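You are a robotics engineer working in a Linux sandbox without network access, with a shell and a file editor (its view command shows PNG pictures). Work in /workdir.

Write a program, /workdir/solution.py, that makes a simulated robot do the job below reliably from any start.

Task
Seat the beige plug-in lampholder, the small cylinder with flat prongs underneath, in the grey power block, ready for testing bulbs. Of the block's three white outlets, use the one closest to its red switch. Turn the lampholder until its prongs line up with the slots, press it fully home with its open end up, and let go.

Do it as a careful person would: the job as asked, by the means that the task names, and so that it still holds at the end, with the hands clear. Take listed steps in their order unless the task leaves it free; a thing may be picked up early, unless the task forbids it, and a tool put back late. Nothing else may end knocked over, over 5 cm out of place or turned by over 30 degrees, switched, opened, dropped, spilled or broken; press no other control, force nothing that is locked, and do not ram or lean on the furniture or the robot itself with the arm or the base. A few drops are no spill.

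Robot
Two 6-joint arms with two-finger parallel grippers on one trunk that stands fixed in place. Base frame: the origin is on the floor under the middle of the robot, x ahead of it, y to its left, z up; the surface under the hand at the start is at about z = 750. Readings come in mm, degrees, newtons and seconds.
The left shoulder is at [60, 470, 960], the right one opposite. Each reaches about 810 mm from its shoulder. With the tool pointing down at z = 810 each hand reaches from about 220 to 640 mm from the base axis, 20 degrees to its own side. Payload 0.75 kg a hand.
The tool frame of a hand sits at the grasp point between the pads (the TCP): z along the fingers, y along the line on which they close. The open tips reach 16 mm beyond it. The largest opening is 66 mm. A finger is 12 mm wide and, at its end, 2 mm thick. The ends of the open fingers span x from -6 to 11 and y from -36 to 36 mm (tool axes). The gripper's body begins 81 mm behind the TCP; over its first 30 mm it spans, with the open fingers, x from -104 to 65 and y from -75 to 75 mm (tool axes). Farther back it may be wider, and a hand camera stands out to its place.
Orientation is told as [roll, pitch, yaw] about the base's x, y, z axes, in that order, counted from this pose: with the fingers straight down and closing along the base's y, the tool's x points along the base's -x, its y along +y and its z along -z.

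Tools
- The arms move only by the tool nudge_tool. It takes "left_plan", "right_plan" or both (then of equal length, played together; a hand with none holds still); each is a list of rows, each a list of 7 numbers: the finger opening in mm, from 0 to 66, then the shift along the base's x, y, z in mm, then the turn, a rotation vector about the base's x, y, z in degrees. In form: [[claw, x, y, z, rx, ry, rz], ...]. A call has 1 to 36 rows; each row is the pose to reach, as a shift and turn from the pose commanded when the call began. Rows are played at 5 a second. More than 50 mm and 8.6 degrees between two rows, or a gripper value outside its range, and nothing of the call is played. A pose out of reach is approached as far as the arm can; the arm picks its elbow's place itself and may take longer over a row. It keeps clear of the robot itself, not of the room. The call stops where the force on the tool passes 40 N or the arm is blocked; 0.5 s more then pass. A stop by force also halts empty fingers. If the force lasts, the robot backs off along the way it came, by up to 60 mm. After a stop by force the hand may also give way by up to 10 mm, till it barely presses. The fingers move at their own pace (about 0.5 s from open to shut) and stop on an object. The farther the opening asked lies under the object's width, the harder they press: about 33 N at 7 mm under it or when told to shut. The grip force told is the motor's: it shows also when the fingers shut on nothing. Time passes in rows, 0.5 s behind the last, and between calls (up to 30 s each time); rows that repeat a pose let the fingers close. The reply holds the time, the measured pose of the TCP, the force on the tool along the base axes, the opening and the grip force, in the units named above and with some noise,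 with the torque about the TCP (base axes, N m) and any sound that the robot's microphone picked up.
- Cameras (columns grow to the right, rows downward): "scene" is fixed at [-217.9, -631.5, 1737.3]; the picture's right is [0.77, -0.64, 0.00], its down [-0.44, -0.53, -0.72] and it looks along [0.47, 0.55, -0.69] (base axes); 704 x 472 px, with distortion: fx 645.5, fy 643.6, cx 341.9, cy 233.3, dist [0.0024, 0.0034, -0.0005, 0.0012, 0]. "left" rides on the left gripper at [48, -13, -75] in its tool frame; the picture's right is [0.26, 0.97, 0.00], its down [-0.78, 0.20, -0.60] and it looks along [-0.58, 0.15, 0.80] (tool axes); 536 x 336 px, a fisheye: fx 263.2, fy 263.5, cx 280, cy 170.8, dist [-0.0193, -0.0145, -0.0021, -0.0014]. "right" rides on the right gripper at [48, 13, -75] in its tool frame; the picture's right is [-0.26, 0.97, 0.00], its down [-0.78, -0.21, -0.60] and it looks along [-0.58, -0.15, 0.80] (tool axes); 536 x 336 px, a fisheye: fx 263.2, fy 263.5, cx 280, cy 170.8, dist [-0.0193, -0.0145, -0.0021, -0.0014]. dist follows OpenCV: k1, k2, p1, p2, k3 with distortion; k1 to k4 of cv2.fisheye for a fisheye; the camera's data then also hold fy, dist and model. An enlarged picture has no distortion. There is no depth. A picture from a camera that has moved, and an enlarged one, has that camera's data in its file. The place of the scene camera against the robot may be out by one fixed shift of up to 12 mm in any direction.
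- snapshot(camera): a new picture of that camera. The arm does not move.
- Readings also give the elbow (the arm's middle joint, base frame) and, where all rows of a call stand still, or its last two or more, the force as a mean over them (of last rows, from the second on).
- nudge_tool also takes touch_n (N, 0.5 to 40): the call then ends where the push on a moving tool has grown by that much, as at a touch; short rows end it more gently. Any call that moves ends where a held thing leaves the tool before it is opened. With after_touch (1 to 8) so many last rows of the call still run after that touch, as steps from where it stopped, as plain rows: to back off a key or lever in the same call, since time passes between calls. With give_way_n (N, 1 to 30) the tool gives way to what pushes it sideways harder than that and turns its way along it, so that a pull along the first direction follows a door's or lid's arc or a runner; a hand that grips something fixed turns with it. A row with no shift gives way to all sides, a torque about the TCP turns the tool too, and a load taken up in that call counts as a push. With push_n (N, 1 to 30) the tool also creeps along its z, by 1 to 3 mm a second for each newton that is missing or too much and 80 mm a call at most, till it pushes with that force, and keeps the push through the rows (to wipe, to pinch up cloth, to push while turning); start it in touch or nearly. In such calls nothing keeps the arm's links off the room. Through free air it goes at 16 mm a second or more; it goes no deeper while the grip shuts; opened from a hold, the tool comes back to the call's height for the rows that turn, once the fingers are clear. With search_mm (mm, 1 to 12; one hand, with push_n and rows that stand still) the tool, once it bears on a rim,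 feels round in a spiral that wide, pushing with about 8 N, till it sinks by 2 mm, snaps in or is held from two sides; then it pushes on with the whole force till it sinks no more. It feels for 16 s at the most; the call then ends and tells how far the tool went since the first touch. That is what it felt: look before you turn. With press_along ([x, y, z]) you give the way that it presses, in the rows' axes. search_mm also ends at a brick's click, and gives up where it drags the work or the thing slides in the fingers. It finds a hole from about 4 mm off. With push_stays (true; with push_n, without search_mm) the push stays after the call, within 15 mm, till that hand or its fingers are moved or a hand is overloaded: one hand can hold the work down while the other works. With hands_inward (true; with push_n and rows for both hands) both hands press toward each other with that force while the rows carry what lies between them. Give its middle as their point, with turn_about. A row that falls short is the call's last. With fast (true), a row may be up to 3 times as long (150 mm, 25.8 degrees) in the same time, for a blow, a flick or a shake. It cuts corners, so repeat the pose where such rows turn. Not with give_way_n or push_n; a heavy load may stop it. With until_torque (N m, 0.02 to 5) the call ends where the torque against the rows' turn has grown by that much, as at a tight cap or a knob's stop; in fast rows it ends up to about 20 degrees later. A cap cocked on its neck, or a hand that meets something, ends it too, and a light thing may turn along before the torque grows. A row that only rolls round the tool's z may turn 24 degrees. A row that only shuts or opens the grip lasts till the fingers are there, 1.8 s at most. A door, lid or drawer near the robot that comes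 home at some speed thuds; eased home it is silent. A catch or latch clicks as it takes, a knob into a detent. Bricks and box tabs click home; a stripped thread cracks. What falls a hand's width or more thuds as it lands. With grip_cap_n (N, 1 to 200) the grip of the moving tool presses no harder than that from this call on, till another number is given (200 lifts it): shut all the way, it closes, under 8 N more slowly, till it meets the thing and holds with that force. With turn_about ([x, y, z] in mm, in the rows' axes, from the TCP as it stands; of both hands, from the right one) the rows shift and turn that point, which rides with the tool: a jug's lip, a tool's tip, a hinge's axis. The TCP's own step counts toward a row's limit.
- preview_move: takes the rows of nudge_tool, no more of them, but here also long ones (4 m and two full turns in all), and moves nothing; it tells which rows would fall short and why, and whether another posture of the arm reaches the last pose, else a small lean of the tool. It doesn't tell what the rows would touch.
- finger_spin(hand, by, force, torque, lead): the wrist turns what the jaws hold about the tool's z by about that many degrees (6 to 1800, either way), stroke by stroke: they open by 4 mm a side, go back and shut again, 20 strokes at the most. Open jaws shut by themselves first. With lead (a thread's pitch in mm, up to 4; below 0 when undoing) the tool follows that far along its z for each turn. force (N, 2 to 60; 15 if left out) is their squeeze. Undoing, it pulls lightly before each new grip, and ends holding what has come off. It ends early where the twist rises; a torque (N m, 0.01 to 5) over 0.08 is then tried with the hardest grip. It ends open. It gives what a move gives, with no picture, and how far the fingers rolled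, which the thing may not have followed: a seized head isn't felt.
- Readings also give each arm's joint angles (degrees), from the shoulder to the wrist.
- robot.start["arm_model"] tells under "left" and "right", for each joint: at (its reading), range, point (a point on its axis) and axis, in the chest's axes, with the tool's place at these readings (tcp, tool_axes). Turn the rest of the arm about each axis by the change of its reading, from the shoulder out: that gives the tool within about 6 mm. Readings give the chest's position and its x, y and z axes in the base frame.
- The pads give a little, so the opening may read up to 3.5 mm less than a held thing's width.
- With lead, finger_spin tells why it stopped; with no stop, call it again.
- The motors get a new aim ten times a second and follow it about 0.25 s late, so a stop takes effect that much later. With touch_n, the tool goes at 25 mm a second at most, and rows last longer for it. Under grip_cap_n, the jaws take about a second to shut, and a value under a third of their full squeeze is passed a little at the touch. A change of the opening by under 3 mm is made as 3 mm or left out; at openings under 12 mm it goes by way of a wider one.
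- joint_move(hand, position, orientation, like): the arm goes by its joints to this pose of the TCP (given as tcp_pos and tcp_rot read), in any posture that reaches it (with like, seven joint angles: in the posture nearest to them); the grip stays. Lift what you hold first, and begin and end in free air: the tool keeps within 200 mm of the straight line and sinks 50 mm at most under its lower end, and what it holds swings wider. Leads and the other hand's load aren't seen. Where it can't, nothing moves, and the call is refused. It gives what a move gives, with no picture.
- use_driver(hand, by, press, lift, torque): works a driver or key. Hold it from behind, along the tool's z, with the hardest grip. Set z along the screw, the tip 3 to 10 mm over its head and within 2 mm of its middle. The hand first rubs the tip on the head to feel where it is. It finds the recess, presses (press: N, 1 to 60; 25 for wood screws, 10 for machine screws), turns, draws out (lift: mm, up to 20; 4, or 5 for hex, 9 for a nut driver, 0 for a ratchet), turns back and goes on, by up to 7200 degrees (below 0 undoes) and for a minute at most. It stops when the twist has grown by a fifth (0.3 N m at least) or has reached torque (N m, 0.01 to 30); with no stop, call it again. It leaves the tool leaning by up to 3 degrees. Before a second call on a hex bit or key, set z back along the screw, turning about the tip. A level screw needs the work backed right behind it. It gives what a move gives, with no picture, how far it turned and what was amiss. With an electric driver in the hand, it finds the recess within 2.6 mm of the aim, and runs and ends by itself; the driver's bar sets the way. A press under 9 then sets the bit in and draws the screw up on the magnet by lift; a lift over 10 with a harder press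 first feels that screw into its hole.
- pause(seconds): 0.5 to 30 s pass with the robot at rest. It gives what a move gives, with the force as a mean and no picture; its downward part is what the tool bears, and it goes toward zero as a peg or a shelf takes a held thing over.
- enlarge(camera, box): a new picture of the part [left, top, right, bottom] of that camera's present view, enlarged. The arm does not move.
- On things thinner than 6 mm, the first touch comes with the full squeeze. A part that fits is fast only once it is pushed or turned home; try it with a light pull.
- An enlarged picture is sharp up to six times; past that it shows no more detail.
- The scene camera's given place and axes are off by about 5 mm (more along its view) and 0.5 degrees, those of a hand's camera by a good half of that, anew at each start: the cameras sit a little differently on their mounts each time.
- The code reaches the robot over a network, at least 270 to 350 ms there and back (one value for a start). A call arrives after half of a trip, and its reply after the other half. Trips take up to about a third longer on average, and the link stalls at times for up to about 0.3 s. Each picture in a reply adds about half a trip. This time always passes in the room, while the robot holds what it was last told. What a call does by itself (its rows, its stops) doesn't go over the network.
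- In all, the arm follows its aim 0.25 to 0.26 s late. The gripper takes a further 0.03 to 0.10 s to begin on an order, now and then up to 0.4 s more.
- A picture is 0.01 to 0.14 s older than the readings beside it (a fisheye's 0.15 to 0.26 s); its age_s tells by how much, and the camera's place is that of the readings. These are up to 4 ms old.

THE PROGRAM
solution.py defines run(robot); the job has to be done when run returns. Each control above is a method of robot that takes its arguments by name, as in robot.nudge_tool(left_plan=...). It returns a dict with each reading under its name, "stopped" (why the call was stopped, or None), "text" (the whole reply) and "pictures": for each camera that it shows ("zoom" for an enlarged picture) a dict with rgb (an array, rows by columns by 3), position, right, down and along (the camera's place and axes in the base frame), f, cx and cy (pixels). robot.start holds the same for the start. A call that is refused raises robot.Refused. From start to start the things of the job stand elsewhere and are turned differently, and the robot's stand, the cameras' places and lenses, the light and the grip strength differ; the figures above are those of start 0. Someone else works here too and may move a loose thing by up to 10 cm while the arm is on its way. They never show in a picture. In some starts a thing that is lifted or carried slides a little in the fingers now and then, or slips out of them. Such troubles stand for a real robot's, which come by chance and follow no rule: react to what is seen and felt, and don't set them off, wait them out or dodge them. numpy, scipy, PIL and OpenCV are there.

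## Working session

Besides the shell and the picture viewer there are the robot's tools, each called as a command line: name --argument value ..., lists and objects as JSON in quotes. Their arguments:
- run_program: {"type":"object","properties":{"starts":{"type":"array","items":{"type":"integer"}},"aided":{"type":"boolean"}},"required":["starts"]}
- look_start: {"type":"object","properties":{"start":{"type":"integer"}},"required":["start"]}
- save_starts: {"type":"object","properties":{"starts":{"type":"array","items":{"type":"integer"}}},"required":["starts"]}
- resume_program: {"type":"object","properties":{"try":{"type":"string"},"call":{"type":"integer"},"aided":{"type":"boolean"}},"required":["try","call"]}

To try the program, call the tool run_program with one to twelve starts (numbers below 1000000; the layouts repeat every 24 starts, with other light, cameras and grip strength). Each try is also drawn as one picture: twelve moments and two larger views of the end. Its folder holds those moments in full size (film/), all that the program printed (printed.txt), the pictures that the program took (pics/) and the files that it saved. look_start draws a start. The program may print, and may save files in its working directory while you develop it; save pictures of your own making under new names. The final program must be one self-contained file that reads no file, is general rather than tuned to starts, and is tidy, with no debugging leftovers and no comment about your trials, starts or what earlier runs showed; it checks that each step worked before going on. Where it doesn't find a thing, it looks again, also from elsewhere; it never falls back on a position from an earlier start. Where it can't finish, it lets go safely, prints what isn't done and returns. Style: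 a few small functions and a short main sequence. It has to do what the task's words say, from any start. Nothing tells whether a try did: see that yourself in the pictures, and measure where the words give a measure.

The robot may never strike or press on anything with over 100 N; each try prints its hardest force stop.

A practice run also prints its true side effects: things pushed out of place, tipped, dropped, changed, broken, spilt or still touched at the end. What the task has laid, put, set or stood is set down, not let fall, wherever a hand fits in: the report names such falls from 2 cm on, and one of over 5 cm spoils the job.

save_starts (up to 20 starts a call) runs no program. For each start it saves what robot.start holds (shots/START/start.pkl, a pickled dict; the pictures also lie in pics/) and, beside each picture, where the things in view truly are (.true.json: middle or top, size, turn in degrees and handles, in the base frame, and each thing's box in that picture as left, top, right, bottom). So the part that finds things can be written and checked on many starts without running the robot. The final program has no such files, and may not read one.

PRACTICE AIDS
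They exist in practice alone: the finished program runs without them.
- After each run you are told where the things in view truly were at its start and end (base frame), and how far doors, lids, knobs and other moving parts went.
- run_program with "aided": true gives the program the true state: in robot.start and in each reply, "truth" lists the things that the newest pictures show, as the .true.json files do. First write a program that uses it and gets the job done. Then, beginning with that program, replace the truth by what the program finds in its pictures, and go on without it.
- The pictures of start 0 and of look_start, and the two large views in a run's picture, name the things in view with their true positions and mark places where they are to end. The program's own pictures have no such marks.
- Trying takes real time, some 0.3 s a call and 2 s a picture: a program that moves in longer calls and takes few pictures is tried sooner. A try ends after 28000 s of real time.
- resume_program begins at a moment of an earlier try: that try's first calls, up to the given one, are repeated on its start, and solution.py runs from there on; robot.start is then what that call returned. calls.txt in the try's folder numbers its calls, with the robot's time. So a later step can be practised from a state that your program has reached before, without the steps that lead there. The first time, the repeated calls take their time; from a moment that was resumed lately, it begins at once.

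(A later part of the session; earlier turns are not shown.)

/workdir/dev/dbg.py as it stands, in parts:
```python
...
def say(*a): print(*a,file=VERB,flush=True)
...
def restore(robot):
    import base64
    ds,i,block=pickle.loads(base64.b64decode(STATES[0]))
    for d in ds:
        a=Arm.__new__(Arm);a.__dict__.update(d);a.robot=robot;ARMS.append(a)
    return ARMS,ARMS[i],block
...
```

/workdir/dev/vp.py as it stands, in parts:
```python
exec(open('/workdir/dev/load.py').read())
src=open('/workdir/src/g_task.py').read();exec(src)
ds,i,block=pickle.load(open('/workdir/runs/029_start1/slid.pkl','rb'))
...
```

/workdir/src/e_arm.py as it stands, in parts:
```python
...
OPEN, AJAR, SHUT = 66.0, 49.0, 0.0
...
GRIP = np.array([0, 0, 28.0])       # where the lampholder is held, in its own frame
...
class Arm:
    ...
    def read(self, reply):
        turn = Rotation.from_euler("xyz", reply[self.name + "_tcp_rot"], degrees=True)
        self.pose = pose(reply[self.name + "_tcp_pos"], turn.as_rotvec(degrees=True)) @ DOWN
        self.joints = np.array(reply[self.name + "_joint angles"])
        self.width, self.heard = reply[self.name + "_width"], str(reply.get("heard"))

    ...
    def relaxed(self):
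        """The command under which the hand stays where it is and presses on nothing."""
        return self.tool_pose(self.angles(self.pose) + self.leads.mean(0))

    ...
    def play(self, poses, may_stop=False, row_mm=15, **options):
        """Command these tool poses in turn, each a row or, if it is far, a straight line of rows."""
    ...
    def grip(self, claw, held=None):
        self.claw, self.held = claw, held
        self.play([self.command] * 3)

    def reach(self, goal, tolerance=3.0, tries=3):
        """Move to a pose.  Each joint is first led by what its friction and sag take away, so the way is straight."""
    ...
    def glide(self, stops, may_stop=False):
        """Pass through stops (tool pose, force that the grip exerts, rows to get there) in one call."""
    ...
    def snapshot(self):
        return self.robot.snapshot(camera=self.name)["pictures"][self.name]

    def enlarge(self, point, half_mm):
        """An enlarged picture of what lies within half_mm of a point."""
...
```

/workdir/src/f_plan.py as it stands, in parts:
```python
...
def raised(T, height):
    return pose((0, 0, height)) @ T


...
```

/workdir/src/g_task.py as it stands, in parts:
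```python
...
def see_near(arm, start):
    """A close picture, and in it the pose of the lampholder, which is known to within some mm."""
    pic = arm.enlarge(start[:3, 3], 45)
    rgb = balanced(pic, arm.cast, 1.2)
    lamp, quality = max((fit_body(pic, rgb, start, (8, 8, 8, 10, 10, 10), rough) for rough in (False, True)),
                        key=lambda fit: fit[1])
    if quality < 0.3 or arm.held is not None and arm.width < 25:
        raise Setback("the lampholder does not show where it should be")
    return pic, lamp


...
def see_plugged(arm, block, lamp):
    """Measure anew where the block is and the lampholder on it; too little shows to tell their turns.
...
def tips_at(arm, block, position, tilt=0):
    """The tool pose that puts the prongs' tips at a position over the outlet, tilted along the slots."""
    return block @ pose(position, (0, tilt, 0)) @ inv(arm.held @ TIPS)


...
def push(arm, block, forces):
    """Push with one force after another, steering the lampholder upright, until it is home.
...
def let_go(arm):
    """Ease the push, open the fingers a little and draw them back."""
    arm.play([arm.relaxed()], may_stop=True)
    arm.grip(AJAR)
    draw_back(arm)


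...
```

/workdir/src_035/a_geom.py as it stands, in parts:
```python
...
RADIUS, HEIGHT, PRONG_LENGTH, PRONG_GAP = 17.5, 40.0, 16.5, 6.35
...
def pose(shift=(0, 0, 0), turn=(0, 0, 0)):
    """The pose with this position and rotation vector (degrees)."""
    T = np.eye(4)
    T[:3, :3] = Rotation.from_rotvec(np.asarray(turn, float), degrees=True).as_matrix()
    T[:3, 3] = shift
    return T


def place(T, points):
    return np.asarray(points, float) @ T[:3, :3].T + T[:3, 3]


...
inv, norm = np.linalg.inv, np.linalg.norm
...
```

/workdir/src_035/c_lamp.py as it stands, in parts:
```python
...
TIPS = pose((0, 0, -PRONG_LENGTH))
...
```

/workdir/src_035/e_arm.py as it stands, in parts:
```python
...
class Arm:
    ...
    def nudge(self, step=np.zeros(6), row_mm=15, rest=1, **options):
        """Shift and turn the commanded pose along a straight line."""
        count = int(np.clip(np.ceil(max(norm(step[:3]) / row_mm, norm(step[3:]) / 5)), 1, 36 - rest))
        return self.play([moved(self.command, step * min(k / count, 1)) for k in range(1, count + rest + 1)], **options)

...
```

```bash
cd /workdir && cat src/d_block.py src/e_arm.py src/f_plan.py
```

```text
# ---------------------------------------------------------------- seeing the block

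def grid(half, step, middle=(0, 0)):
    """Points of a level square; columns run along x, rows along y."""
    marks = np.arange(-half, half + 1, step, dtype=np.float32)
    x, y = np.meshgrid(marks + middle[0], marks + middle[1])
    return np.dstack([x, y, 0 * x])


def contrast(brightness):
    """How much brighter each place is than its surroundings; 0 where it is unknown (NaN)."""
    known = np.isfinite(brightness).astype(np.float32)
    values = np.nan_to_num(brightness)
    around = cv2.blur(values, (13, 13)) / (cv2.blur(known, (13, 13)) + 1e-6)
    return np.clip((values - around) / 0.2, -1, 1) * known


def block_pattern():
    """The block's top from above, 2 mm a pixel: white outlets, red switch, yellow button."""
    x, y, _ = np.moveaxis(grid(126, 2)[:, 50:-50], 2, 0)
    plates = sum((abs(x) < 18) & (abs(y - middle) < 18) for middle in OUTLETS_Y).astype(np.float32)
    red = (abs(x - SWITCH[0]) < 10) & (abs(y - SWITCH[1]) < 15)
    yellow = (abs(x - RESET[0]) < 8) & (abs(y - RESET[1]) < 8)
    return np.dstack([contrast(plates), 3 * red, 8 * yellow]).astype(np.float32)


def block_marks(rgb):
    red, yellow = tints(rgb)
    return np.dstack([ramp(red - yellow, 0.2, 0.5), ramp(yellow - red, 0.15, 0.4)])


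def match_block(pic, rgb, frames, reach):
    """A few distinct block poses, within reach (mm) of these frames, that suit its pattern best."""
    brightness, marks, pattern = np.log(rgb[..., 1] + 8), block_marks(rgb), block_pattern()
    points = grid(reach + 126, 2)[:, 50:-50]
    matches = []
    for frame in frames:
        face, above = (project(pic, place(frame, points + (0, 0, z))) for z in (0, 5))
        view = np.dstack([contrast(sample(brightness, face)), np.nan_to_num(sample(marks, above))])
        _, score, _, spot = cv2.minMaxLoc(cv2.matchTemplate(view, pattern, cv2.TM_CCORR))
        matches.append((score, frame @ pose((2 * spot[0] - reach, 2 * spot[1] - reach, 0))))
    distinct = []
    for _, T in sorted(matches, key=lambda match: -match[0]):
        if all(norm(project(pic, T[:3, 3]) - project(pic, other[:3, 3])) > 6 for other in distinct):
            distinct.append(T)
    return distinct[:5]


def fit_block(pic, rgb, start, leeway, reaches_mm):
    """Fit the edges of outlets, buttons and switch; returns the pose and the length of edge (mm) found."""
    def outline(T, flat=(PLATE,)):
        polygons = [polygon + (0, y, 0) for y in OUTLETS_Y for polygon in flat]
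        polygons += [hull(pic, T, ROCKER), hull(pic, T, YELLOW_BUTTON), hull(pic, T, BLACK_BUTTON)[::-1]]
        return map(np.vstack, zip(*map(along, polygons)))

    def details(T):
        return outline(T, [PLATE] + [hole[::-1] for hole in HOLES])
    image = np.log(rgb[..., 0] + 8) + 0.5 * block_marks(rgb).sum(2)
    scale = pic["f"] / norm(start[:3, 3] - pic["position"])
    T = fit_edges(pic, image, outline, start, scale * np.array(reaches_mm), leeway)[0]
    return fit_edges(pic, image, details, T, (5, 4, 3, 3), leeway)[:2]


def agreement(pic, rgb, T):
    """How many spots along the outlets' rims are brighter inside than outside at this pose, and how many are not."""
    rim, brightness = along(PLATE, 2)[0], np.log(rgb[..., 0] + 8)
    inner, outer = (sample(brightness, project(pic, place(T, [rim * scale + (0, y, 0) for y in OUTLETS_Y])))
                    for scale in (0.92, 1.06))
    return (inner - outer > 0.08).sum(), (inner - outer <= 0.08).sum()


def see_block(pic, rgb, frames, reach):
    """The block's pose, or None.  The red switch, or the yellow button before it, must show in its place."""
    marks, best = block_marks(rgb), (120, None)
    for start in match_block(pic, rgb, frames, reach):
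        T, _ = fit_block(pic, rgb, start, (30, 30, 30, 4, 4, 6), (8, 6, 4, 3, 2))
        shown = sum(np.nan_to_num(sample(marks, project(pic, place(T, grid(5, 1) + spot))))[..., k].mean() > 0.4
                    for k, spot in enumerate((SWITCH, RESET)))
        good, bad = agreement(pic, rgb, T)
        score = good - bad / 2 + 40 * shown
        if shown and score > best[0]:
            best = score, T
    return best[1]


def refit_block(pic, rgb, block):
    """The block's pose in a close picture, sought from many starts around its last one; None if it does not show."""
    def score(fit):
        good, bad = agreement(pic, rgb, fit[0])
        return good - bad + 0.3 * fit[1] - 2.5 * norm(difference(block, fit[0])[3:])
    best, cube = block, np.array(list(itertools.product((0, -1, 1), repeat=3)))
    for shift, turn in ((8, 0), (0, 4), (4, 0)):
        starts = [moved(best, step) for step in np.c_[shift * cube, turn * cube]]
        best, _ = max((fit_block(pic, rgb, T, (8, 8, 8, 3, 3, 3), (6, 4, 3, 2, 1)) for T in starts), key=score)
    best, _ = fit_block(pic, rgb, best, (5, 5, 5, 2, 2, 2), (1, 1))
    good, bad = agreement(pic, rgb, best)
    return best if good > max(2 * bad, 20) else None


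# ---------------------------------------------------------------- arms

OPEN, AJAR, SHUT = 66.0, 49.0, 0.0
# How far (degrees) each joint's aim has to lead it, turning backward and forward.
LEADS = np.array([(-0.2, -2.4, 0, -0.75, -0.25, -0.3, -0.3), (0.2, -0.2, 0, 0.15, 0.3, 0.2, 0.3)])
STIFFNESS = np.array([43, 265, np.inf, 227, 45, 37, 20])    # of the joints, N m per radian
GRIP = np.array([0, 0, 28.0])       # where the lampholder is held, in its own frame
# The gripper's shape in the tool's frame: fingers shut on the lampholder, tips ajar, and the rest.
FINGERS = [np.vstack([corners((-7, 17 * side, 16), (11, 21 * side, 16)),
                      corners((-15, 17 * side, -50), (27, 56 * side, -50))]) for side in (-1, 1)]
FINGERTIPS = corners((-6, -AJAR / 2 - 3, 16), (11, AJAR / 2 + 3, 16))
GRIPPER = np.vstack([corners((-25, -50, -55), (36, 50, -50)), corners((-30, -70, -111), (30, 70, -75)),
                     corners((65, -22, -92), (65, 22, -72)), corners((-104, -24, -120), (-104, 24, -81)),
                     corners((-40, -40, -200), (40, 40, -200))])


class Setback(Exception):
    """A step did not work out and has to be begun anew."""


@contextlib.contextmanager
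def setbacks_told(robot):
    """Print a setback or a refused call, and go on."""
    try:
        yield
    except (Setback, robot.Refused) as trouble:
        print("Setback:", trouble)


class Arm:
    """One arm with its gripper and camera.  It keeps track of the pose last commanded,
    and of the lampholder's pose in the hand (held)."""

    def __init__(self, robot, name):
        self.robot, self.name, self.side = robot, name, 1 if name == "left" else -1
        model = robot.start["arm_model"][name]
        _, shoulder, _, elbow, _, wrist, _ = np.array(model["point"])
        self.shoulder = shoulder + robot.start["chest position"]
        self.links = norm(elbow - shoulder), norm(wrist - elbow), norm(model["tcp"] - wrist)
        self.bend = np.degrees(np.arccos((elbow - shoulder)[2] / self.links[0])) - model["at"][1]
        self.sign = np.sign(model["axis"][0][2])
        self.limits = np.array(model["range"], float)
        self.read(robot.start)
        self.command, self.claw, self.held, self.leads = self.pose, OPEN, None, LEADS.copy()
        first = robot.start["pictures"][name]
        self.cast = colour_cast(first)
        self.lens = {key: first[key] for key in ("f", "fy", "cx", "cy", "dist", "model")}
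        self.mount = inv(self.pose) @ camera_pose(first)
        self.picture_size = np.array(first["rgb"].shape[1::-1])

    def read(self, reply):
        turn = Rotation.from_euler("xyz", reply[self.name + "_tcp_rot"], degrees=True)
        self.pose = pose(reply[self.name + "_tcp_pos"], turn.as_rotvec(degrees=True)) @ DOWN
        self.joints = np.array(reply[self.name + "_joint angles"])
        self.width, self.heard = reply[self.name + "_width"], str(reply.get("heard"))

    def tool_pose(self, q):
        upper, fore, hand = self.links
        return (pose(self.shoulder, (0, 0, self.sign * q[0])) @ pose(turn=(0, q[1] + self.bend, 0))
                @ pose((0, 0, upper), (0, q[3] - self.bend - 90, 0)) @ pose((fore, 0, 0), (self.sign * q[4], 0, 0))
                @ pose(turn=(0, q[5], 0)) @ pose((hand, 0, 0), (self.sign * q[6], 0, 0)) @ pose(turn=(0, 90, 0)))

    def angles(self, T):
        """Joint angles for a tool pose; the elbow stays a little bent and the wrist never flips."""
        upper, fore, hand = self.links
        wrist = T[:3, 3] - hand * T[:3, 2] - self.shoulder
        span = min(norm(wrist), upper + fore - 6)
        swing = np.degrees(np.arctan2(wrist[1], wrist[0]))
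        rise = np.arcsin(wrist[2] / norm(wrist)) + np.arccos((upper ** 2 + span ** 2 - fore ** 2) / (2 * upper * span))
        lift = 90 - np.degrees(rise) - self.bend
        elbow = 180 - np.degrees(np.arccos((upper ** 2 + fore ** 2 - span ** 2) / (2 * upper * fore))) + self.bend
        forearm = pose(turn=(0, 0, swing)) @ pose(turn=(0, lift + elbow - 90, 0))
        m = (forearm.T @ T @ pose(turn=(0, -90, 0)))[:3, :3]
        roll, pitch, spin = np.degrees([np.arctan2(m[1, 0], -m[2, 0]), np.arccos(m[0, 0]), np.arctan2(m[0, 1], m[0, 2])])
        return np.array([self.sign * swing, lift, 0, elbow, self.sign * roll, pitch, self.sign * spin])

    def margin(self, *poses):
        """How far (degrees) these tool poses keep from the joints' limits and from a straight elbow or wrist."""
        q = np.array([self.angles(T) for T in poses])
        room = np.delete(np.minimum(q - self.limits[:, 0], self.limits[:, 1] - q), 2, axis=1).min()
        jump = abs(np.diff(q, axis=0)).max(initial=0)
        return min(room - 4, q[:, 5].min() - 10, q[:, 3].min() - self.bend - 19, 90 - jump)

    def joint_move(self, q):
        goal = self.tool_pose(q)
        angles = Rotation.from_matrix((goal @ DOWN)[:3, :3]).as_euler("xyz", degrees=True)
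        self.follow(goal, self.robot.joint_move(hand=self.name, position=goal[:3, 3].tolist(),
                                                orientation=angles.tolist(), like=q.tolist()))

    def travel(self, goal):
        """Swing to a pose by the joints; in stages, where the hand would dip or the whole swing is refused."""
        def lowest(q):
            T = self.tool_pose(q)
            return min(T[2, 3] - 60, place(T, GRIPPER)[:, 2].min())
        end = self.angles(goal).clip(*self.limits.T)
        floor = min(lowest(self.joints), lowest(end))
        if min(map(lowest, np.linspace(self.joints, end, 12))) > floor - 20:
            with contextlib.suppress(self.robot.Refused):
                return self.joint_move(end)
        for q in np.linspace(self.joints, end, int(abs(end - self.joints).max() / 40) + 2)[1:-1]:
            while lowest(q) < floor + 10:
                q[1] -= 1
            self.joint_move(q)
        self.joint_move(end)

    def relaxed(self):
        """The command under which the hand stays where it is and presses on nothing."""
        return self.tool_pose(self.angles(self.pose) + self.leads.mean(0))

    def follow(self, command, reply, may_stop=False):
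        """Take in the reply to a move; returns whether it was stopped."""
        self.read(reply)
        self.command = self.relaxed() if reply["stopped"] else command
        if reply["stopped"] and not may_stop:
            raise Setback(reply["stopped"])
        return bool(reply["stopped"])

    def play(self, poses, may_stop=False, row_mm=15, **options):
        """Command these tool poses in turn, each a row or, if it is far, a straight line of rows."""
        rows = []
        for start, end in zip([self.command, *poses], [*poses, poses[-1]]):
            step = difference(start, end)
            parts = np.linspace(0, 1, int(max(norm(step[:3]) / row_mm, norm(step[3:]) / 5)) + 2)[1:]
            rows += [[self.claw, *difference(self.command, moved(start, step * part)).tolist()] for part in parts]
        return self.follow(poses[-1], self.robot.nudge_tool(**{self.name + "_plan": rows}, **options), may_stop)

    def grip(self, claw, held=None):
        self.claw, self.held = claw, held
        self.play([self.command] * 3)

    def reach(self, goal, tolerance=3.0, tries=3):
        """Move to a pose.  Each joint is first led by what its friction and sag take away, so the way is straight."""
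        for _ in range(tries):
            error = difference(self.pose, goal)
            if max(norm(error[:3]), norm(error[3:])) < tolerance:
                break
            before, wanted = self.angles(self.pose), self.angles(goal)
            ways, moving = ((wanted > before).astype(int), np.arange(7)), abs(wanted - before) > 0.12
            lead = np.where(moving, self.leads[ways], self.angles(self.command) - before)
            self.play([self.tool_pose(before + lead), self.tool_pose(wanted + lead)])
            self.leads[ways] += 0.4 * moving * np.clip(wanted - self.angles(self.pose), -0.6, 0.6)
            self.leads = self.leads.clip(LEADS - 1, LEADS + 1)

    def deflection(self, q, point, force):
        """How far (degrees) the soft joints give way when a point in the tool's frame exerts a force."""
        levers = [place(self.tool_pose(q + dq), point) - place(self.tool_pose(q), point) for dq in np.eye(7)]
        return np.degrees(np.degrees(levers) @ force / 1000 / STIFFNESS)

    def glide(self, stops, may_stop=False):
        """Pass through stops (tool pose, force that the grip exerts, rows to get there) in one call."""
        before, aim = self.angles(self.pose), self.angles(self.command)
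        lead, poses = self.leads.mean(0), []
        for goal, force, rows in stops:
            wanted = self.angles(goal)
            lead = np.where(abs(wanted - before) > 0.05, self.leads[(wanted > before).astype(int), np.arange(7)], lead)
            lead[1] = self.leads[1, 1]      # the shoulder always bears down
            following = wanted + lead + self.deflection(wanted, place(self.held, GRIP), force)
            poses += [self.tool_pose(q) for q in np.linspace(aim, following, rows + 1)[1:]]
            before, aim = wanted, following
        self.play(poses, may_stop)

    def view(self):
        """The camera's present place and lens, for working out where things will show."""
        T = self.pose @ self.mount
        return dict(self.lens, right=T[:3, 0], down=T[:3, 1], along=T[:3, 2], position=T[:3, 3])

    def snapshot(self):
        return self.robot.snapshot(camera=self.name)["pictures"][self.name]

    def enlarge(self, point, half_mm):
        """An enlarged picture of what lies within half_mm of a point."""
        view = self.view()
        half = int(np.clip(view["f"] * half_mm / norm(point - view["position"]), 45, self.picture_size.min() // 2))
        middle = np.clip(project(view, point), half, self.picture_size - half).astype(int)
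        box = np.r_[middle - half, middle + half].tolist()
        return self.robot.enlarge(camera=self.name, box=box)["pictures"]["zoom"]


def camera_pose(pic):
    T = pose(pic["position"])
    T[:3, :3] = np.transpose([pic["right"], pic["down"], pic["along"]])
    return T


# ---------------------------------------------------------------- choosing the grasp

APPROACH = ((7, 0, -101), (12, 0, -53), (7, 0, -22), (0, 0, 0))     # from the grasp, in tool axes
STAND = np.array([(-500, -1000, 0), (185, 1000, TABLE_Z + 85)])
BLOCK = np.array([[(-31, -200, -40), (31, 135, 0)], [(-18, -190, 0), (18, -30, 12)]])


def raised(T, height):
    return pose((0, 0, height)) @ T


def box_distance(points, box):
    outside = np.maximum(box[0] - points, points - box[1])
    return (norm(np.maximum(outside, 0), axis=1) + np.minimum(outside.max(1), 0)).min()


def clearance(tool, block):
    """Room (mm) that the gripper has to spare toward table, block and the robot's stand."""
    body, tips = place(tool, GRIPPER), place(tool, FINGERTIPS)
    return min(body[:, 2].min() - TABLE_Z - 12, 4 * (tips[:, 2].min() - TABLE_Z + 2),
               box_distance(np.vstack([body, tips]), STAND) - 8,
               *(box_distance(place(inv(block), body), box) for box in BLOCK),
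               *(box_distance(place(inv(block), tips), box) + 8 for box in BLOCK))


def ease(arm, poses, block):
    """How comfortably an arm passes these tool poses; under 0 it can't."""
    room = min(clearance(T, block) for T in poses)
    return min(room, arm.margin(*poses)) if room > 0 else room


def way_in(seat, held):
    """Tool poses from a close look at the outlet down to the seated lampholder."""
    return [raised(seat @ inv(held), height) for height in (38, 0)]


def seating(arm, held, block):
    """The ease of plugging in what is held so, and which way round (a turn about the axis)."""
    return max(((ease(arm, way_in(block @ turn, held), block), turn)
                for turn in (pose(), pose(turn=(0, 0, 180)))), key=lambda option: option[0])


def way_to_grasp(azimuth, lean):
    """Tool poses, in the lampholder's frame, that lead to a grasp; one square to its axis is made with the tips."""
    grasp = pose(turn=(0, 0, azimuth)) @ leaning(GRIP - (4 if lean < 90 else 10, 0, 0), 0, lean)
    return [grasp @ pose(shift) for shift in APPROACH]


def merit(arm, lamp, way, block, prongs_seen=True):
    """Under 0 for a grasp that can't be had, over 100 for one that also suits plugging in."""
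    take = ease(arm, [lamp @ T for T in way], block)
    seat = seating(arm, inv(way[-1]), block)[0] if prongs_seen and take > 0 else take
    return 100 + min(take, seat, 20) + 0.05 * (take + seat) if take > 0 and seat > 2 else min(take, 20)


def choose_grasp(arms, lamp, block, prongs_seen):
    """An arm and its way to the best grasp."""
    options = []
    for end, azimuth, lean in itertools.product((pose(), END_FOR_END), range(0, 360, 5), (53, 47, 60, 70, 90)):
        way = [end @ T for T in way_to_grasp(azimuth, lean)]
        if (lamp @ way[-1])[2, 2] < -0.3 and clearance(lamp @ way[-1], block) > 0:
            scores = [(merit(arm, lamp, way, block, prongs_seen), arm) for arm in arms]
            # Leaning fingers suit plugging in; upright ones can turn a lying lampholder farthest.
            options += [(score - 0.4 * abs(lean - (53 if score > 100 else 90)), arm, way)
                        for score, arm in scores if score > 0]
    if not options:
        raise Setback("no arm can reach the lampholder")
    return max(options, key=lambda option: option[0])[1:]


def resting_place(arms, arm, block):
    """The tool pose that lays what is held before the block, so that a good grasp comes from above."""
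    def worth(lamp):
        tool = lamp @ inv(arm.held)
        lay = ease(arm, [raised(tool, 60), tool], block)
        if lay <= 0:
            return lay
        way = way_to_grasp(np.degrees(np.arctan2(-lamp[2, 1], -lamp[2, 0])), 53)
        return min(lay, 8) + max(0, *(merit(other, lamp, way, block) for other in arms))
    spot = block[0, 3] - 115, 0, TABLE_Z + RADIUS
    options = [pose(spot, (0, 0, azimuth)) @ pose(turn=(0, -90, 0)) @ pose(np.negative(MIDDLE), (0, 0, roll))
               for azimuth in range(0, 360, 20) for roll in range(0, 360, 10)]
    return max(options, key=worth) @ inv(arm.held)
```

```bash
cd /workdir && cat dev/e_wig.py; cat dev/dbg.py; cat mk.sh s.sh d.sh v.sh
```

```text
def rock(arm, block, force, sideways, w=6, d=2.0):
    goal = tips_at(arm, block, (0, 0, (inv(block) @ arm.pose @ arm.held @ TIPS)[2, 3] - 2))
    ahead = goal[:3, 2] * (1, 1, 0) / norm(goal[:2, 2])
    f = block[:3, :3] @ np.r_[sideways, -force]
    arm.glide([(pose(d * s * ahead) @ goal, f + w * s * ahead, 5) for s in (1, -1, 1, -1, 0)], may_stop=True)


def run(robot):
    arms, arm, block = restore(robot)
    block, gap = push(arm, block, (3, 6, 9, 12))
    sideways = np.zeros(2)
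    for force in (15, 18, 20, 22, 24, 26, 28):
        rock(arm, block, force, sideways)
        say('force', force)
        block, lamp, gap = see_plugged(arm, block, arm.pose @ arm.held)
        if 'snap' in arm.heard: break


# ---- development only
import pickle, traceback
np.set_printoptions(suppress=True, precision=1, linewidth=200)
CALLS=[0];LOG=[];TRUTH={};VERB=open('verbose.txt','w')
def say(*a): print(*a,file=VERB,flush=True)
class Proxy:
    def __init__(s,r): s._r=r;s.start=r.start;s.Refused=r.Refused
    def __getattr__(s,n):
        f=getattr(s._r,n)
        def g(**k):
            CALLS[0]+=1
            try: o=f(**k)
            except s._r.Refused as e: say('   ',CALLS[0],'REFUSED',n,np.round(k.get('like',0)),e);raise
            for t in o.get('truth') or []: TRUTH[t['name']]=t
            if 'time' in o:
                h=k.get('hand') or ('left' if 'left_plan' in k else 'right')
                last=k.get(h+'_plan',[None])[-1]
                say('   ',CALLS[0],n[:5],h[0],o['time'],'step',None if last is None else np.round(last,1),{a:b for a,b in k.items() if 'plan' not in a and a not in('hand','like','orientation','position')} or '','->',o[h+'_tcp_pos'],o[h+'_tcp_rot'],'q',[round(a) for a in o[h+'_joint angles']],'F',o[h+'_contact_force'],'w',o[h+'_width'],o['stopped'] or '','HEARD '+o['heard'] if o.get('heard') else '')
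                LOG.append(('move',h,n,k,{a:b for a,b in o.items() if a not in('pictures',)}))
            elif n=='snapshot': LOG.append(('snapshot',o['pictures'][k['camera']],lamp_truth()))
            return o
        return g
def lamp_truth():
    t=TRUTH.get('plug-in lampholder');return t and (t['centre'],t['yaw'],t['tilt'])
def short(x):
    if isinstance(x,np.ndarray) and x.shape==(4,4): return f"[{x[:3,3]} z{np.round(x[:3,2]*100)} yaw{np.degrees(np.arctan2(x[1,1],x[0,1])):.0f}]"
    if isinstance(x,(tuple,list)): return ' '.join(short(y) for y in x)
    if isinstance(x,Arm): return x.name
    if isinstance(x,dict): return 'pic'
    if isinstance(x,(float,np.floating)): return f'{x:.2f}'
    return str(x)
def trace(name,keep=False):
    f=globals()[name]
    def g(*a,**k):
        before=a[0].held if name=='see_held' else None
        try: r=f(*a,**k)
        except Setback as e: say(name,'SETBACK',e);raise
        shown={'choose_grasp':lambda:(r[0],a[1]@r[1][-1],a[3],'take',ease(r[0],[a[1]@T for T in r[1]],a[2]),'seat',_seating(r[0],inv(r[1][-1]),a[2])[0]),'see_held':lambda:(r,a[0].held)}.get(name,lambda:r)()
        say(name,short(shown),*(('truth',lamp_truth()) if keep else ()))
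        if keep: LOG.append((name,[x for x in a if isinstance(x,(dict,tuple,int)) or isinstance(x,np.ndarray) and x.size<20]+([before,a[0].cast] if name=='see_held' else []),shown,lamp_truth()))
        return r
    globals()[name]=g
_seating=seating
for n in ['see_resting','see_held']: trace(n,True)
for n in ['find_block','find_lampholder','choose_grasp','take','lay_down','insert','carry_to_outlet','slide_in','press_home']: trace(n)
PICS=[]
_enl=Arm.enlarge
def enl(arm,*a):
    p=_enl(arm,*a);PICS.append(p);return p
Arm.enlarge=enl
def keepblock(name):
    f=globals()[name]
    def g(*a):
        r=f(*a);T=r[0] if isinstance(r,tuple) else r
        pic=a[0] if name=='see_block' else PICS[-1]
        if T is not None: LOG.append(('fit_block',[pic,a[1] if name!='see_block' else T]+([name,a[0].cast,None if a[0].held is None else a[0].pose@a[0].held] if name!='see_block' else [name,a[1]]),(T,0),lamp_truth()))
        say('fit_block',name,short(T));return r
    globals()[name]=g
for n in ['see_both','see_plugged','see_block']: keepblock(n)
_see_both=see_both;_plugged=see_plugged;_fit_body=fit_body
def see_both(arm,block):
    block=_see_both(arm,block);r=inv(block)@arm.pose@arm.held@TIPS
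    say('REL tips',r[:3,3],'rot',difference(pose(),r)[3:],'lag',np.delete(arm.angles(arm.command)-arm.angles(arm.pose),2),lamp_truth())
    return block
def see_plugged(arm,block,lamp):
    block,lamp,d=_plugged(arm,block,lamp)
    say('DEPTH %.1f'%(PRONG_LENGTH-d),'off',place(inv(block)@lamp,GRIP)[:2],'grip',place(inv(arm.pose)@lamp,GRIP),lamp_truth());return block,lamp,d
ARMS=[]
_init=Arm.__init__
def init(s,*a): _init(s,*a);ARMS.append(s)
Arm.__init__=init
def checkpoint(arm,block,name):
    say('CHECKPOINT',name,CALLS[0])
    pickle.dump(([{k:v for k,v in a.__dict__.items() if k!='robot'} for a in ARMS],ARMS.index(arm),block),open(name+'.pkl','wb'))
def restore(robot):
    import base64
    ds,i,block=pickle.loads(base64.b64decode(STATES[0]))
    for d in ds:
        a=Arm.__new__(Arm);a.__dict__.update(d);a.robot=robot;ARMS.append(a)
    return ARMS,ARMS[i],block
_slide=slide_in
def slide_in(arm,block):
    block=_slide(arm,block);checkpoint(arm,block,'slid');return block
_run=run
def run(robot):
    try: _run(Proxy(robot))
    except Exception: print(traceback.format_exc()[-700:]);say(traceback.format_exc())
    finally: pickle.dump(LOG,open('log.pkl','wb'))
#!/bin/bash
# mk.sh experiment.py [checkpoint.pkl]
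cd /workdir; cat src/*.py $1 dev/dbg.py > solution.py
if [ -n "$2" ]; then echo "STATES=['$(base64 -w0 $2)']" >> solution.py; fi
python3 -c "import ast;ast.parse(open('solution.py').read())"
#!/bin/bash
# one-line story per run
for d in /workdir/runs/$1; do echo -n "$(basename $d): "; awk '
/^choose_grasp (left|right)/{printf "g(%s) ",substr($2,1,1)}
/^take (left|right)/{printf "TAKEN "}
/^lay_down None/{printf "LAID "}
/^REL/{r++}
/^slide_in \[/{printf "slid(%d) ",r;r=0;n=0}
/^DEPTH/{n++}
/HEARD/{sub(/.*HEARD /,"");printf "%s@%d ",$0,n+1}
/^(take|insert|press_home|lay_down|find_block) SETBACK/{sub(/ SETBACK/,":");printf "{%s} ",substr($0,1,60)}
/^press_home None/{printf "HOME(%d) ",n}
/Error/{printf "%s ",$0}
END{print ""}' $d/verbose.txt; done
#!/bin/bash
# pushes: force reading, depth, offset, grip point, truth
awk '/^slide_in \[/{f=1} f' /workdir/runs/$1/verbose.txt | grep 'nudge\|^DEPTH' | sed 's/.*nudge.* F \[/F[/; s/\.0\([],]\)/\1/g; s/   */ /g; s/in row.*/ /; s/\[ /[/g; s/DEPTH//' | awk '/^F/{l=$0;next} {print l,$0}' | cut -c1-150
#!/bin/bash
grep -v '^see_held\|^fit_block' /workdir/runs/$1/verbose.txt | grep "${2:-.}" | uniq | cut -c1-220 | sed 's/   */ /g'
```

resume_program --try "038_start20" --call 44 --aided true

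```text
start 20: the program ran to its end; ended at 100 s after 14 calls; force stops 3, the hardest at 40 N; side effects: socket adapter is still touched; picture: runs/039_start20/film.png
truly, at the start (base frame, mm): plug-in lampholder middle [385.0, -8.0, 778.0], turned -60.0 degrees; right bench outlet middle [540.0, 5.0, 781.0], turned -90.0 degrees; reset button middle [530.0, -34.0, 792.0], slid to -0.0 (shut 0.0, open 3.0); test button middle [550.0, -34.0, 792.0], slid to -0.0 (shut 0.0, open 3.0); power block switch middle [540.0, -92.0, 794.0], turned to -12.0 degrees (shut -12.0, open 12.0); dimmer knob middle [540.0, -163.0, 797.0], turned to 135.0 degrees (shut -135.0, open 135.0); battery cap middle [625.0, 123.0, 759.0], turned 99.0 degrees; pliers middle [483.0, -199.0, 758.0], turned 88.0 degrees; voltage pen button middle [638.0, 36.0, 770.0], slid to -0.0 (shut 0.0, open 2.0); voltage pen middle [635.0, 50.0, 759.0], turned 99.0 degrees; outlet tester middle [628.0, 209.0, 763.0], turned -107.0 degrees; insulating tape middle [550.0, -272.0, 759.0], turned -90.0 degrees
truly, at the end (base frame, mm): plug-in lampholder middle [539.0, 3.0, 804.0], turned -89.0 degrees; right bench outlet middle [540.0, 5.0, 781.0], turned -90.0 degrees; reset button middle [530.0, -34.0, 792.0], slid to -0.0 (shut 0.0, open 3.0); test button middle [550.0, -34.0, 792.0], slid to -0.0 (shut 0.0, open 3.0); power block switch middle [540.0, -92.0, 794.0], turned to -12.0 degrees (shut -12.0, open 12.0); voltage pen button middle [638.0, 36.0, 770.0], slid to -0.0 (shut 0.0, open 2.0); voltage pen middle [635.0, 50.0, 759.0], turned 99.0 degrees; battery cap middle [625.0, 123.0, 759.0], turned 99.0 degrees; dimmer knob middle [540.0, -163.0, 797.0], turned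 to 135.0 degrees (shut -135.0, open 135.0); cross screwdriver middle [645.0, -175.0, 765.0], turned -84.0 degrees; chrome cover plate middle [750.0, -30.0, 760.0], turned -90.0 degrees; pliers middle [483.0, -199.0, 758.0], turned 88.0 degrees; outlet tester middle [628.0, 209.0, 763.0], turned -107.0 degrees; parts dish middle [890.0, 95.0, 771.0], turned -90.0 degrees; warm white globe bulb middle [905.0, -77.0, 802.0], turned 180.0 degrees; extension cord middle [493.0, 588.0, 754.0]
truly, parts that move: reset button slides from 0 (shut) to 3 (open) mm: -0 at the start, -0 to -0 on the way, -0 at the end; test button slides from 0 (shut) to 3 (open) mm: -0 at the start, -0 to -0 on the way, -0 at the end; power block switch turns from -12 (shut) to 12 (open) degrees: -12 at the start, -12 to -12 on the way, -12 at the end; dimmer knob turns from -135 (shut) to 135 (open) degrees: 135 at the start, 135 to 135 on the way, 135 at the end; voltage pen button slides from 0 (shut) to 2 (open) mm: -0 at the start, -0 to -0 on the way, -0 at the end
```

```bash
cd /workdir && grep 'force\|DEPTH\|HEARD\|nudge' runs/039_start20/verbose.txt | cut -c1-260 | sed 's/   */ /g'; echo; ./d.sh 038_start20
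```

```text
 1 nudge r 79.9 step [ 0. -4.7 -1.6 -6.7 0.1 -5.9 0.4] -> [532.1, 11.2, 816.4] [-3.8, -42.2, 72.1] q [41, 54, 0, 60, 35, 31, -55] F [19.2, 16.7, 6.7] w 34.3 
DEPTH 9.8 off [0.2 0.1] grip [-1.5 -1.1 2.1] ([540.0, 5.0, 808.0], -89.0, 2)
 3 nudge r 82.6 step [ 0. -0.1 -0.5 -4.3 -0.5 0.2 0.2] -> [531.9, 11.2, 816.4] [-4.2, -42.1, 72.4] q [41, 54, 0, 61, 34, 31, -55] F [-8.5, -7.2, 9.8] w 34.3 
DEPTH 9.8 off [-0.3 -0.3] grip [-1.5 -1.1 2. ] ([540.0, 5.0, 808.0], -89.0, 1)
 5 nudge r 85.2 step [ 0. 0.2 -2.3 -4.4 -0.4 0.7 0.2] -> [532.0, 10.5, 816.2] [-3.9, -41.7, 72.6] q [40, 54, 0, 60, 34, 32, -55] F [-12.6, -7.3, 11.3] w 34.3 
DEPTH 10.2 off [-0.6 -1.3] grip [-1.2 -0.8 1.7] ([540.0, 5.0, 808.0], -89.0, 0)
 7 nudge r 87.8 step [ 0. -4.3 -1.7 -10.3 -0.7 0.7 0.1] -> [532.1, 10.3, 816.0] [-3.9, -41.8, 72.8] q [40, 54, 0, 60, 35, 32, -55] F [8.3, 6.7, 16.4] w 34.2 
DEPTH 10.3 off [-0.6 -1.5] grip [-1.1 -0.8 1.9] ([540.0, 5.0, 808.0], -88.0, 0)
 9 nudge r 91.6 step [ 0. 0.7 -5.3 -6.5 -0.8 0.9 0. ] -> [531.8, 8.5, 813.9] [-2.9, -41.7, 72.0] q [40, 54, 0, 60, 35, 32, -55] F [6.9, 6.3, -0.8] w 34.2 stopped in row 11 (right hand): the force on the tool passed its limit at 40 N (the readings are f
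force 15
DEPTH 12.1 off [-0.8 -3.7] grip [-0.9 -0.9 0.8] ([540.0, 3.0, 807.0], -89.0, 4)
 11 nudge r 95.1 step [ 0. -10.4 -18.3 -59.7 -5.1 3.9 0.6] -> [531.1, 8.5, 811.0] [-3.4, -41.5, 72.4] q [40, 54, 0, 61, 35, 32, -56] F [-3.9, -3.0, -1.2] w 34.2 stopped in row 10 (right hand): the force on the tool passed its limit at 40 N (the read
force 18
DEPTH 17.2 off [-1.4 -3.7] grip [-0.6 -0.9 1.5] ([539.0, 3.0, 805.0], -90.0, 4)
 13 nudge r 98.9 step [ 0. -11.2 -21. -64.7 -5.3 4.7 0.6] -> [530.3, 6.9, 807.1] [-2.7, -41.2, 72.1] q [40, 55, 0, 61, 36, 32, -56] F [-5.7, -4.1, 0.0] w 34.2 stopped in row 11 (right hand): the force on the tool passed its limit at 40 N (the readi
force 20
DEPTH 15.2 off [-2.1 -4.2] grip [-5. -0.5 -1.2] ([539.0, 3.0, 804.0], -89.0, 4)

F[19.3, 16.7, 7.6] w 34.3   10.2 off [0.5 1.1] grip [-1.2 -0.9 2. ] ([540, 5, 808], -89, 1)
F[7.1, 8.5, 9.5] w 34.3   10.6 off [0. 0.3] grip [-1.3 -1.1 1.9] ([540, 5, 808], -89, 0)
F[-3.2, 1.3, 11.7] w 34.2   11.0 off [-0.7 -1.4] grip [-0.9 -0.9 1.5] ([539, 4, 808], -89, 2)
F[-5.6, -2.4, 13.5] w 34.2   11.0 off [-0.6 -1.5] grip [-1.1 -0.9 1.5] ([539, 4, 808], -89, 2)
F[16.4, 17.8, 19.3] w 34.2   11.9 off [-1. -2.4] grip [-1.1 -0.8 1.1] ([539, 3, 807], -89, 3)
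F[-12.3, -6.5, 19.7] w 34.2   12.0 off [-1.2 -2.4] grip [-0.9 -0.7 0.7] ([539, 3, 807], -89, 3)
F[7.2, 4.7, 23.6] w 34.2   12.1 off [-1.2 -2.3] grip [-1.1 -0.8 0.7] ([539, 4, 807], -89, 3)
F[11.2, 5.2, 26.3] w 34.2   12.2 off [-1.3 -2.3] grip [-1.3 -1. 0.6] ([539, 4, 807], -89, 3)
F[-6.7, -11.1, 27.2] w 34.2   12.3 off [-1.3 -2.2] grip [-1.4 -0.9 0.5] ([539, 4, 807], -88, 3)
F[12.2, 4.9, 28.3] w 34.2   12.2 off [-1.2 -1.9] grip [-1.6 -1. 0.6] ([539, 4, 807], -88, 3)
F[-9.2, -6.9, 28.5] w 34.3   12.8 off [-1.4 -2.3] grip [-1.6 -0.8 0.7] ([539, 4, 806], -89, 3)
F[-10.4, -1.6, 30.7] w 34.2   12.9 off [-1.3 -2.3] grip [-1.8 -0.7 0.5] ([539, 3, 806], -89, 3)
F[4.6, 11.8, 31.7] w 34.2   13.0 off [-1. -2.3] grip [-1.9 -0.9 0.4] ([539, 3, 806], -89, 3)
F[19, 15.8, -7.2] w 49.1   13.3 off [-0.7 -1.7] grip [4.6 -3.2 41.8] ([539, 4, 806], -89, 3)
F[6.2, 10.9, 14.9] w 34.0   12.4 off [1.7 -2.8] grip [-0.7 -1.6 -1.8] ([541, 3, 806], -89, 5)
F[18.3, 7.9, 19] w 34.0   12.9 off [0.1 -2.6] grip [-0.6 -1.2 -1.9] ([540, 4, 806], -89, 3)
F[14.1, -3.5, 23.1] w 34.0   13.3 off [-1. -2.3] grip [-1.5 -1.1 -1.9] ([539, 4, 805], -89, 3)
F[-0.2, -16, 24] w 34.2   13.3 off [-1. -2.3] grip [-1.7 -1.4 -1.8] ([539, 4, 805], -89, 3)
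F[11.2, -9.7, 27.6] w 34.2   13.4 off [-1. -2.1] grip [-1.8 -1.3 -1.9] ([539, 4, 805], -89, 2)
F[19, 0.3, 28.1] w 34.0   13.5 off [-1.1 -1.8] grip [-1.7 -1.3 -2. ] ([539, 4, 805], -89, 2)
F[-2.1, -13.4, 28.4] w 34.0   14.0 off [-1.2 -2.3] grip [-1.4 -1.1 -2.1] ([539, 4, 805], -89, 3)
F[1.1, -5.9, 30.4] w 34.0   14.1 off [-1.2 -2.4] grip [-1.6 -1.3 -2.2] ([539, 4, 805], -89, 3)
F[7, 0.3, 30.3] w 34.0   14.4 off [-1.3 -2.5] grip [-1.6 -1.2 -2.3] ([539, 4, 804], -89, 3)
F[18.8, 16.3, -8.4] w 49.0   15.1 off [-0.9 -1.6] grip [6.5 -4.2 39. ] ([539, 4, 804], -89, 3)
```

```bash
cd /workdir && cat > dev/e_st.py <<'EOF'


def run(robot):
    arms, arm, block = restore(robot)
    sideways, force = np.zeros(2), 4
    for step in range(22):
        goal = tips_at(arm, block, (0, 0, (inv(block) @ arm.pose @ arm.held @ TIPS)[2, 3] - 1.5))
        say('force', force, sideways)
        arm.glide([(goal, block[:3, :3] @ np.r_[sideways, -force], 4)], may_stop=True)
        block, lamp, gap = see_plugged(arm, block, arm.pose @ arm.held)
        if 'snap' in arm.heard: break
        off = place(inv(block) @ lamp, GRIP)[:2]
        sideways = np.clip(sideways - 1.2 * off * min(force / 12, 1), -20, 20)
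        force = min(force + (4 if force < 12 else 2.5 if norm(off) < 1.3 else 0.5), 33)
EOF
./mk.sh dev/e_st.py runs/038_start20/slid.pkl
cat > f.sh <<'EOF'
#!/bin/bash
grep '^force\|nudge\|^DEPTH' /workdir/runs/$1/verbose.txt | sed 's/.*nudge.* F \[/F[/; s/\.0\([],]\)/\1/g; s/   */ /g; s/in row.*/ /; s/\[ /[/g; s/DEPTH//; s/force//' | awk '/^F/{l=$0;next} /off/{print f,l,$0;next} {f=$0}' | cut -c1-170
EOF
chmod +x f.sh
```

```text
(no output)
```

resume_program --try "038_start20" --call 44 --aided true

```text
start 20: the program ran to its end; ended at 112 s after 26 calls; force stops 0; side effects: socket adapter is still touched; picture: runs/040_start20/film.png
truly, at the start (base frame, mm): plug-in lampholder middle [385.0, -8.0, 778.0], turned -60.0 degrees; right bench outlet middle [540.0, 5.0, 781.0], turned -90.0 degrees; reset button middle [530.0, -34.0, 792.0], slid to -0.0 (shut 0.0, open 3.0); test button middle [550.0, -34.0, 792.0], slid to -0.0 (shut 0.0, open 3.0); power block switch middle [540.0, -92.0, 794.0], turned to -12.0 degrees (shut -12.0, open 12.0); dimmer knob middle [540.0, -163.0, 797.0], turned to 135.0 degrees (shut -135.0, open 135.0); battery cap middle [625.0, 123.0, 759.0], turned 99.0 degrees; pliers middle [483.0, -199.0, 758.0], turned 88.0 degrees; voltage pen button middle [638.0, 36.0, 770.0], slid to -0.0 (shut 0.0, open 2.0); voltage pen middle [635.0, 50.0, 759.0], turned 99.0 degrees; outlet tester middle [628.0, 209.0, 763.0], turned -107.0 degrees; insulating tape middle [550.0, -272.0, 759.0], turned -90.0 degrees
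truly, at the end (base frame, mm): plug-in lampholder middle [539.0, 5.0, 803.0], turned -89.0 degrees; right bench outlet middle [540.0, 5.0, 781.0], turned -90.0 degrees; reset button middle [530.0, -34.0, 792.0], slid to -0.0 (shut 0.0, open 3.0); test button middle [550.0, -34.0, 792.0], slid to -0.0 (shut 0.0, open 3.0); power block switch middle [540.0, -92.0, 794.0], turned to -12.0 degrees (shut -12.0, open 12.0); voltage pen button middle [638.0, 36.0, 770.0], slid to -0.0 (shut 0.0, open 2.0); voltage pen middle [635.0, 50.0, 759.0], turned 99.0 degrees; battery cap middle [625.0, 123.0, 759.0], turned 99.0 degrees; dimmer knob middle [540.0, -163.0, 797.0], turned to 135.0 degrees (shut -135.0, open 135.0); cross screwdriver middle [645.0, -175.0, 765.0], turned -84.0 degrees; chrome cover plate middle [750.0, -30.0, 760.0], turned -90.0 degrees; outlet tester middle [628.0, 209.0, 763.0], turned -107.0 degrees; insulating tape middle [550.0, -272.0, 759.0], turned -90.0 degrees; parts dish middle [890.0, 95.0, 771.0], turned -90.0 degrees; warm white globe bulb middle [905.0, -77.0, 802.0], turned 180.0 degrees; extension cord middle [493.0, 588.0, 754.0]
truly, parts that move: reset button slides from 0 (shut) to 3 (open) mm: -0 at the start, -0 to -0 on the way, -0 at the end; test button slides from 0 (shut) to 3 (open) mm: -0 at the start, -0 to -0 on the way, -0 at the end; power block switch turns from -12 (shut) to 12 (open) degrees: -12 at the start, -12 to -12 on the way, -12 at the end; dimmer knob turns from -135 (shut) to 135 (open) degrees: 135 at the start, 135 to 135 on the way, 135 at the end; voltage pen button slides from 0 (shut) to 2 (open) mm: -0 at the start, -0 to -0 on the way, -0 at the end
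```

```bash
cd /workdir && ./f.sh 040_start20
```

```text
 4 [0. 0.] F[18.5, 16.4, 8] w 34.3   10.1 off [0.2 0.2] grip [-1.5 -0.7 2.1] ([540, 5, 808], -89, 1)
 8 [-0.1 -0.1] F[-7.3, -4.3, 9.6] w 34.3   9.9 off [-0.4 -0.7] grip [-1.5 -0.7 2.1] ([540, 5, 808], -89, 1)
 12 [0.2 0.5] F[-11.7, -8.1, 13.7] w 34.2   10.3 off [-0.8 -2.1] grip [-1.2 -0.9 1.7] ([540, 4, 808], -89, 1)
 12.5 [1.1 3. ] F[11.5, 5, 16.3] w 34.2   10.8 off [-0.8 -1.7] grip [-1.2 -1.2 1.7] ([540, 5, 808], -89, 0)
 13.0 [2.1 5. ] F[-7.9, -14.1, 17.7] w 34.3   10.8 off [-0.6 -0.2] grip [-1.3 -0.8 1.8] ([540, 6, 807], -88, 2)
 15.5 [2.8 5.3] F[16.6, 7.6, 18.6] w 34.2   11.0 off [-0.3 -0.2] grip [-1.6 -0.7 1.6] ([540, 6, 807], -89, 2)
 18.0 [3.2 5.6] F[13.9, 9.2, 21] w 34.2   11.1 off [-0.5 -0.2] grip [-1.5 -0.7 1.9] ([540, 6, 807], -89, 2)
 20.5 [3.8 5.8] F[-13.4, -10.6, 20.1] w 34.2   11.3 off [-0.6 -0.6] grip [-1.6 -0.8 1.7] ([540, 5, 807], -89, 1)
 23.0 [4.5 6.6] F[-0.4, -0.4, 23.8] w 34.2   11.5 off [-0.7 -1. ] grip [-1.5 -1. 1.7] ([540, 5, 807], -89, 1)
 25.5 [5.4 7.8] F[-7.1, -7.4, 26.8] w 34.2   11.5 off [-0.6 -0.9] grip [-1.6 -1. 1.7] ([540, 5, 807], -89, 1)
 28.0 [6.1 8.8] F[0.5, -1.1, 28.4] w 34.2   11.6 off [-0.7 -0.8] grip [-1.5 -0.8 1.7] ([540, 5, 807], -89, 1)
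 30.5 [7. 9.8] F[10.1, 6.1, 27.9] w 34.3   14.1 off [-1.4 -2.8] grip [-1.1 -1.1 0.6] ([539, 4, 804], -89, 2)
 31.0 [8.7 13.2] F[-9, -13.4, 29.8] w 34.2 HEARD snap  16.2 off [-1.1 -0.6] grip [-2.4 -0.9 0.7] ([539, 5, 803], -89, 0)
```

```bash
cd /workdir && python3 - <<'EOF'
import re
s=open('src/g_task.py').read()
s=s.replace("if quality < 0.3 or arm.held is not None and arm.width < 25:","if quality < 0.3 or arm.claw == SHUT and arm.width < 25:")
open('src/g_task.py','w').write(s)
EOF
cat > dev/e_top.py <<'EOF'


def steer(arm, block, force, steps=22):
    sideways = np.zeros(2)
    for step in range(steps):
        goal = tips_at(arm, block, (0, 0, (inv(block) @ arm.pose @ arm.held @ TIPS)[2, 3] - 1.5))
        say('force', force, sideways)
        arm.glide([(goal, block[:3, :3] @ np.r_[sideways, -force], 4)], may_stop=True)
        block, lamp, gap = see_plugged(arm, block, arm.pose @ arm.held)
        if 'snap' in arm.heard: break
        off = place(inv(block) @ lamp, GRIP)[:2]
        sideways = np.clip(sideways - 1.2 * off * min(force / 12, 1), -20, 20)
        force = min(force + (4 if force < 12 else 2.5 if norm(off) < 1.3 else 0.5), 33)
    return block, gap


def run(robot):
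    arms, arm, block = restore(robot)
    block, gap = push(arm, block, (3, 6, 9, 12))
    held = arm.held
    let_go(arm)
    block, lamp, gap = see_plugged(arm, block, raised(block, gap))
    tool = inv(held)
    ahead = tool[:3, 2] * (1, 1, 0) / norm(tool[:2, 2])
    tool = pose(4 * ahead + (0, 0, HEIGHT - 6) - place(tool, (6, 0, 16)) * 1 + (place(tool, (0,0,0)) @ np.cross((0,0,1), ahead)) * np.cross((0,0,1), ahead)) @ tool
    arm.reach(lamp @ raised(pose(-20 * ahead) @ tool, 20), tries=1)
    arm.grip(14.0)
    arm.reach(lamp @ raised(tool, 14), 1)
    arm.snapshot()
    block, lamp, gap = see_plugged(arm, block, lamp)
    arm.reach(lamp @ raised(tool, 3), 1)
    arm.snapshot()
    arm.held = inv(arm.pose) @ lamp
    block, gap = steer(arm, block, 4)
    arm.snapshot()
    robot.enlarge(camera='scene', box=[300, 130, 460, 250])
    arm.play([arm.relaxed()], may_stop=True)
    arm.held = None
    arm.reach(raised(arm.pose, 20), tries=1)
    block, lamp, gap = see_plugged(arm, block, raised(block, gap))
EOF
./mk.sh dev/e_top.py runs/038_start20/slid.pkl
```

```text
(no output)
```

resume_program --try "038_start20" --call 44 --aided true

```text
start 20: the program ran to its end; ended at 143 s after 49 calls; force stops 0; side effects: none; picture: runs/041_start20/film.png
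truly, at the start (base frame, mm): plug-in lampholder middle [385.0, -8.0, 778.0], turned -60.0 degrees; right bench outlet middle [540.0, 5.0, 781.0], turned -90.0 degrees; reset button middle [530.0, -34.0, 792.0], slid to -0.0 (shut 0.0, open 3.0); test button middle [550.0, -34.0, 792.0], slid to -0.0 (shut 0.0, open 3.0); power block switch middle [540.0, -92.0, 794.0], turned to -12.0 degrees (shut -12.0, open 12.0); dimmer knob middle [540.0, -163.0, 797.0], turned to 135.0 degrees (shut -135.0, open 135.0); battery cap middle [625.0, 123.0, 759.0], turned 99.0 degrees; pliers middle [483.0, -199.0, 758.0], turned 88.0 degrees; voltage pen button middle [638.0, 36.0, 770.0], slid to -0.0 (shut 0.0, open 2.0); voltage pen middle [635.0, 50.0, 759.0], turned 99.0 degrees; outlet tester middle [628.0, 209.0, 763.0], turned -107.0 degrees; insulating tape middle [550.0, -272.0, 759.0], turned -90.0 degrees
truly, at the end (base frame, mm): plug-in lampholder middle [539.0, 4.0, 803.0], turned -90.0 degrees; right bench outlet middle [540.0, 5.0, 781.0], turned -90.0 degrees; reset button middle [530.0, -34.0, 792.0], slid to -0.0 (shut 0.0, open 3.0); test button middle [550.0, -34.0, 792.0], slid to -0.0 (shut 0.0, open 3.0); power block switch middle [540.0, -92.0, 794.0], turned to -12.0 degrees (shut -12.0, open 12.0); voltage pen button middle [638.0, 36.0, 770.0], slid to -0.0 (shut 0.0, open 2.0); voltage pen middle [635.0, 50.0, 759.0], turned 99.0 degrees; dimmer knob middle [540.0, -163.0, 797.0], turned to 135.0 degrees (shut -135.0, open 135.0); battery cap middle [625.0, 123.0, 759.0], turned 99.0 degrees; cross screwdriver middle [645.0, -175.0, 765.0], turned -84.0 degrees; chrome cover plate middle [750.0, -30.0, 760.0], turned -90.0 degrees; outlet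 tester middle [628.0, 209.0, 763.0], turned -107.0 degrees; insulating tape middle [550.0, -272.0, 759.0], turned -90.0 degrees; parts dish middle [890.0, 95.0, 771.0], turned -90.0 degrees; warm white globe bulb middle [905.0, -77.0, 802.0], turned 180.0 degrees; extension cord middle [493.0, 588.0, 754.0]
truly, parts that move: reset button slides from 0 (shut) to 3 (open) mm: -0 at the start, -0 to -0 on the way, -0 at the end; test button slides from 0 (shut) to 3 (open) mm: -0 at the start, -0 to -0 on the way, -0 at the end; power block switch turns from -12 (shut) to 12 (open) degrees: -12 at the start, -12 to -12 on the way, -12 at the end; dimmer knob turns from -135 (shut) to 135 (open) degrees: 135 at the start, 135 to 135 on the way, 135 at the end; voltage pen button slides from 0 (shut) to 2 (open) mm: -0 at the start, -0 to -0 on the way, -0 at the end
```

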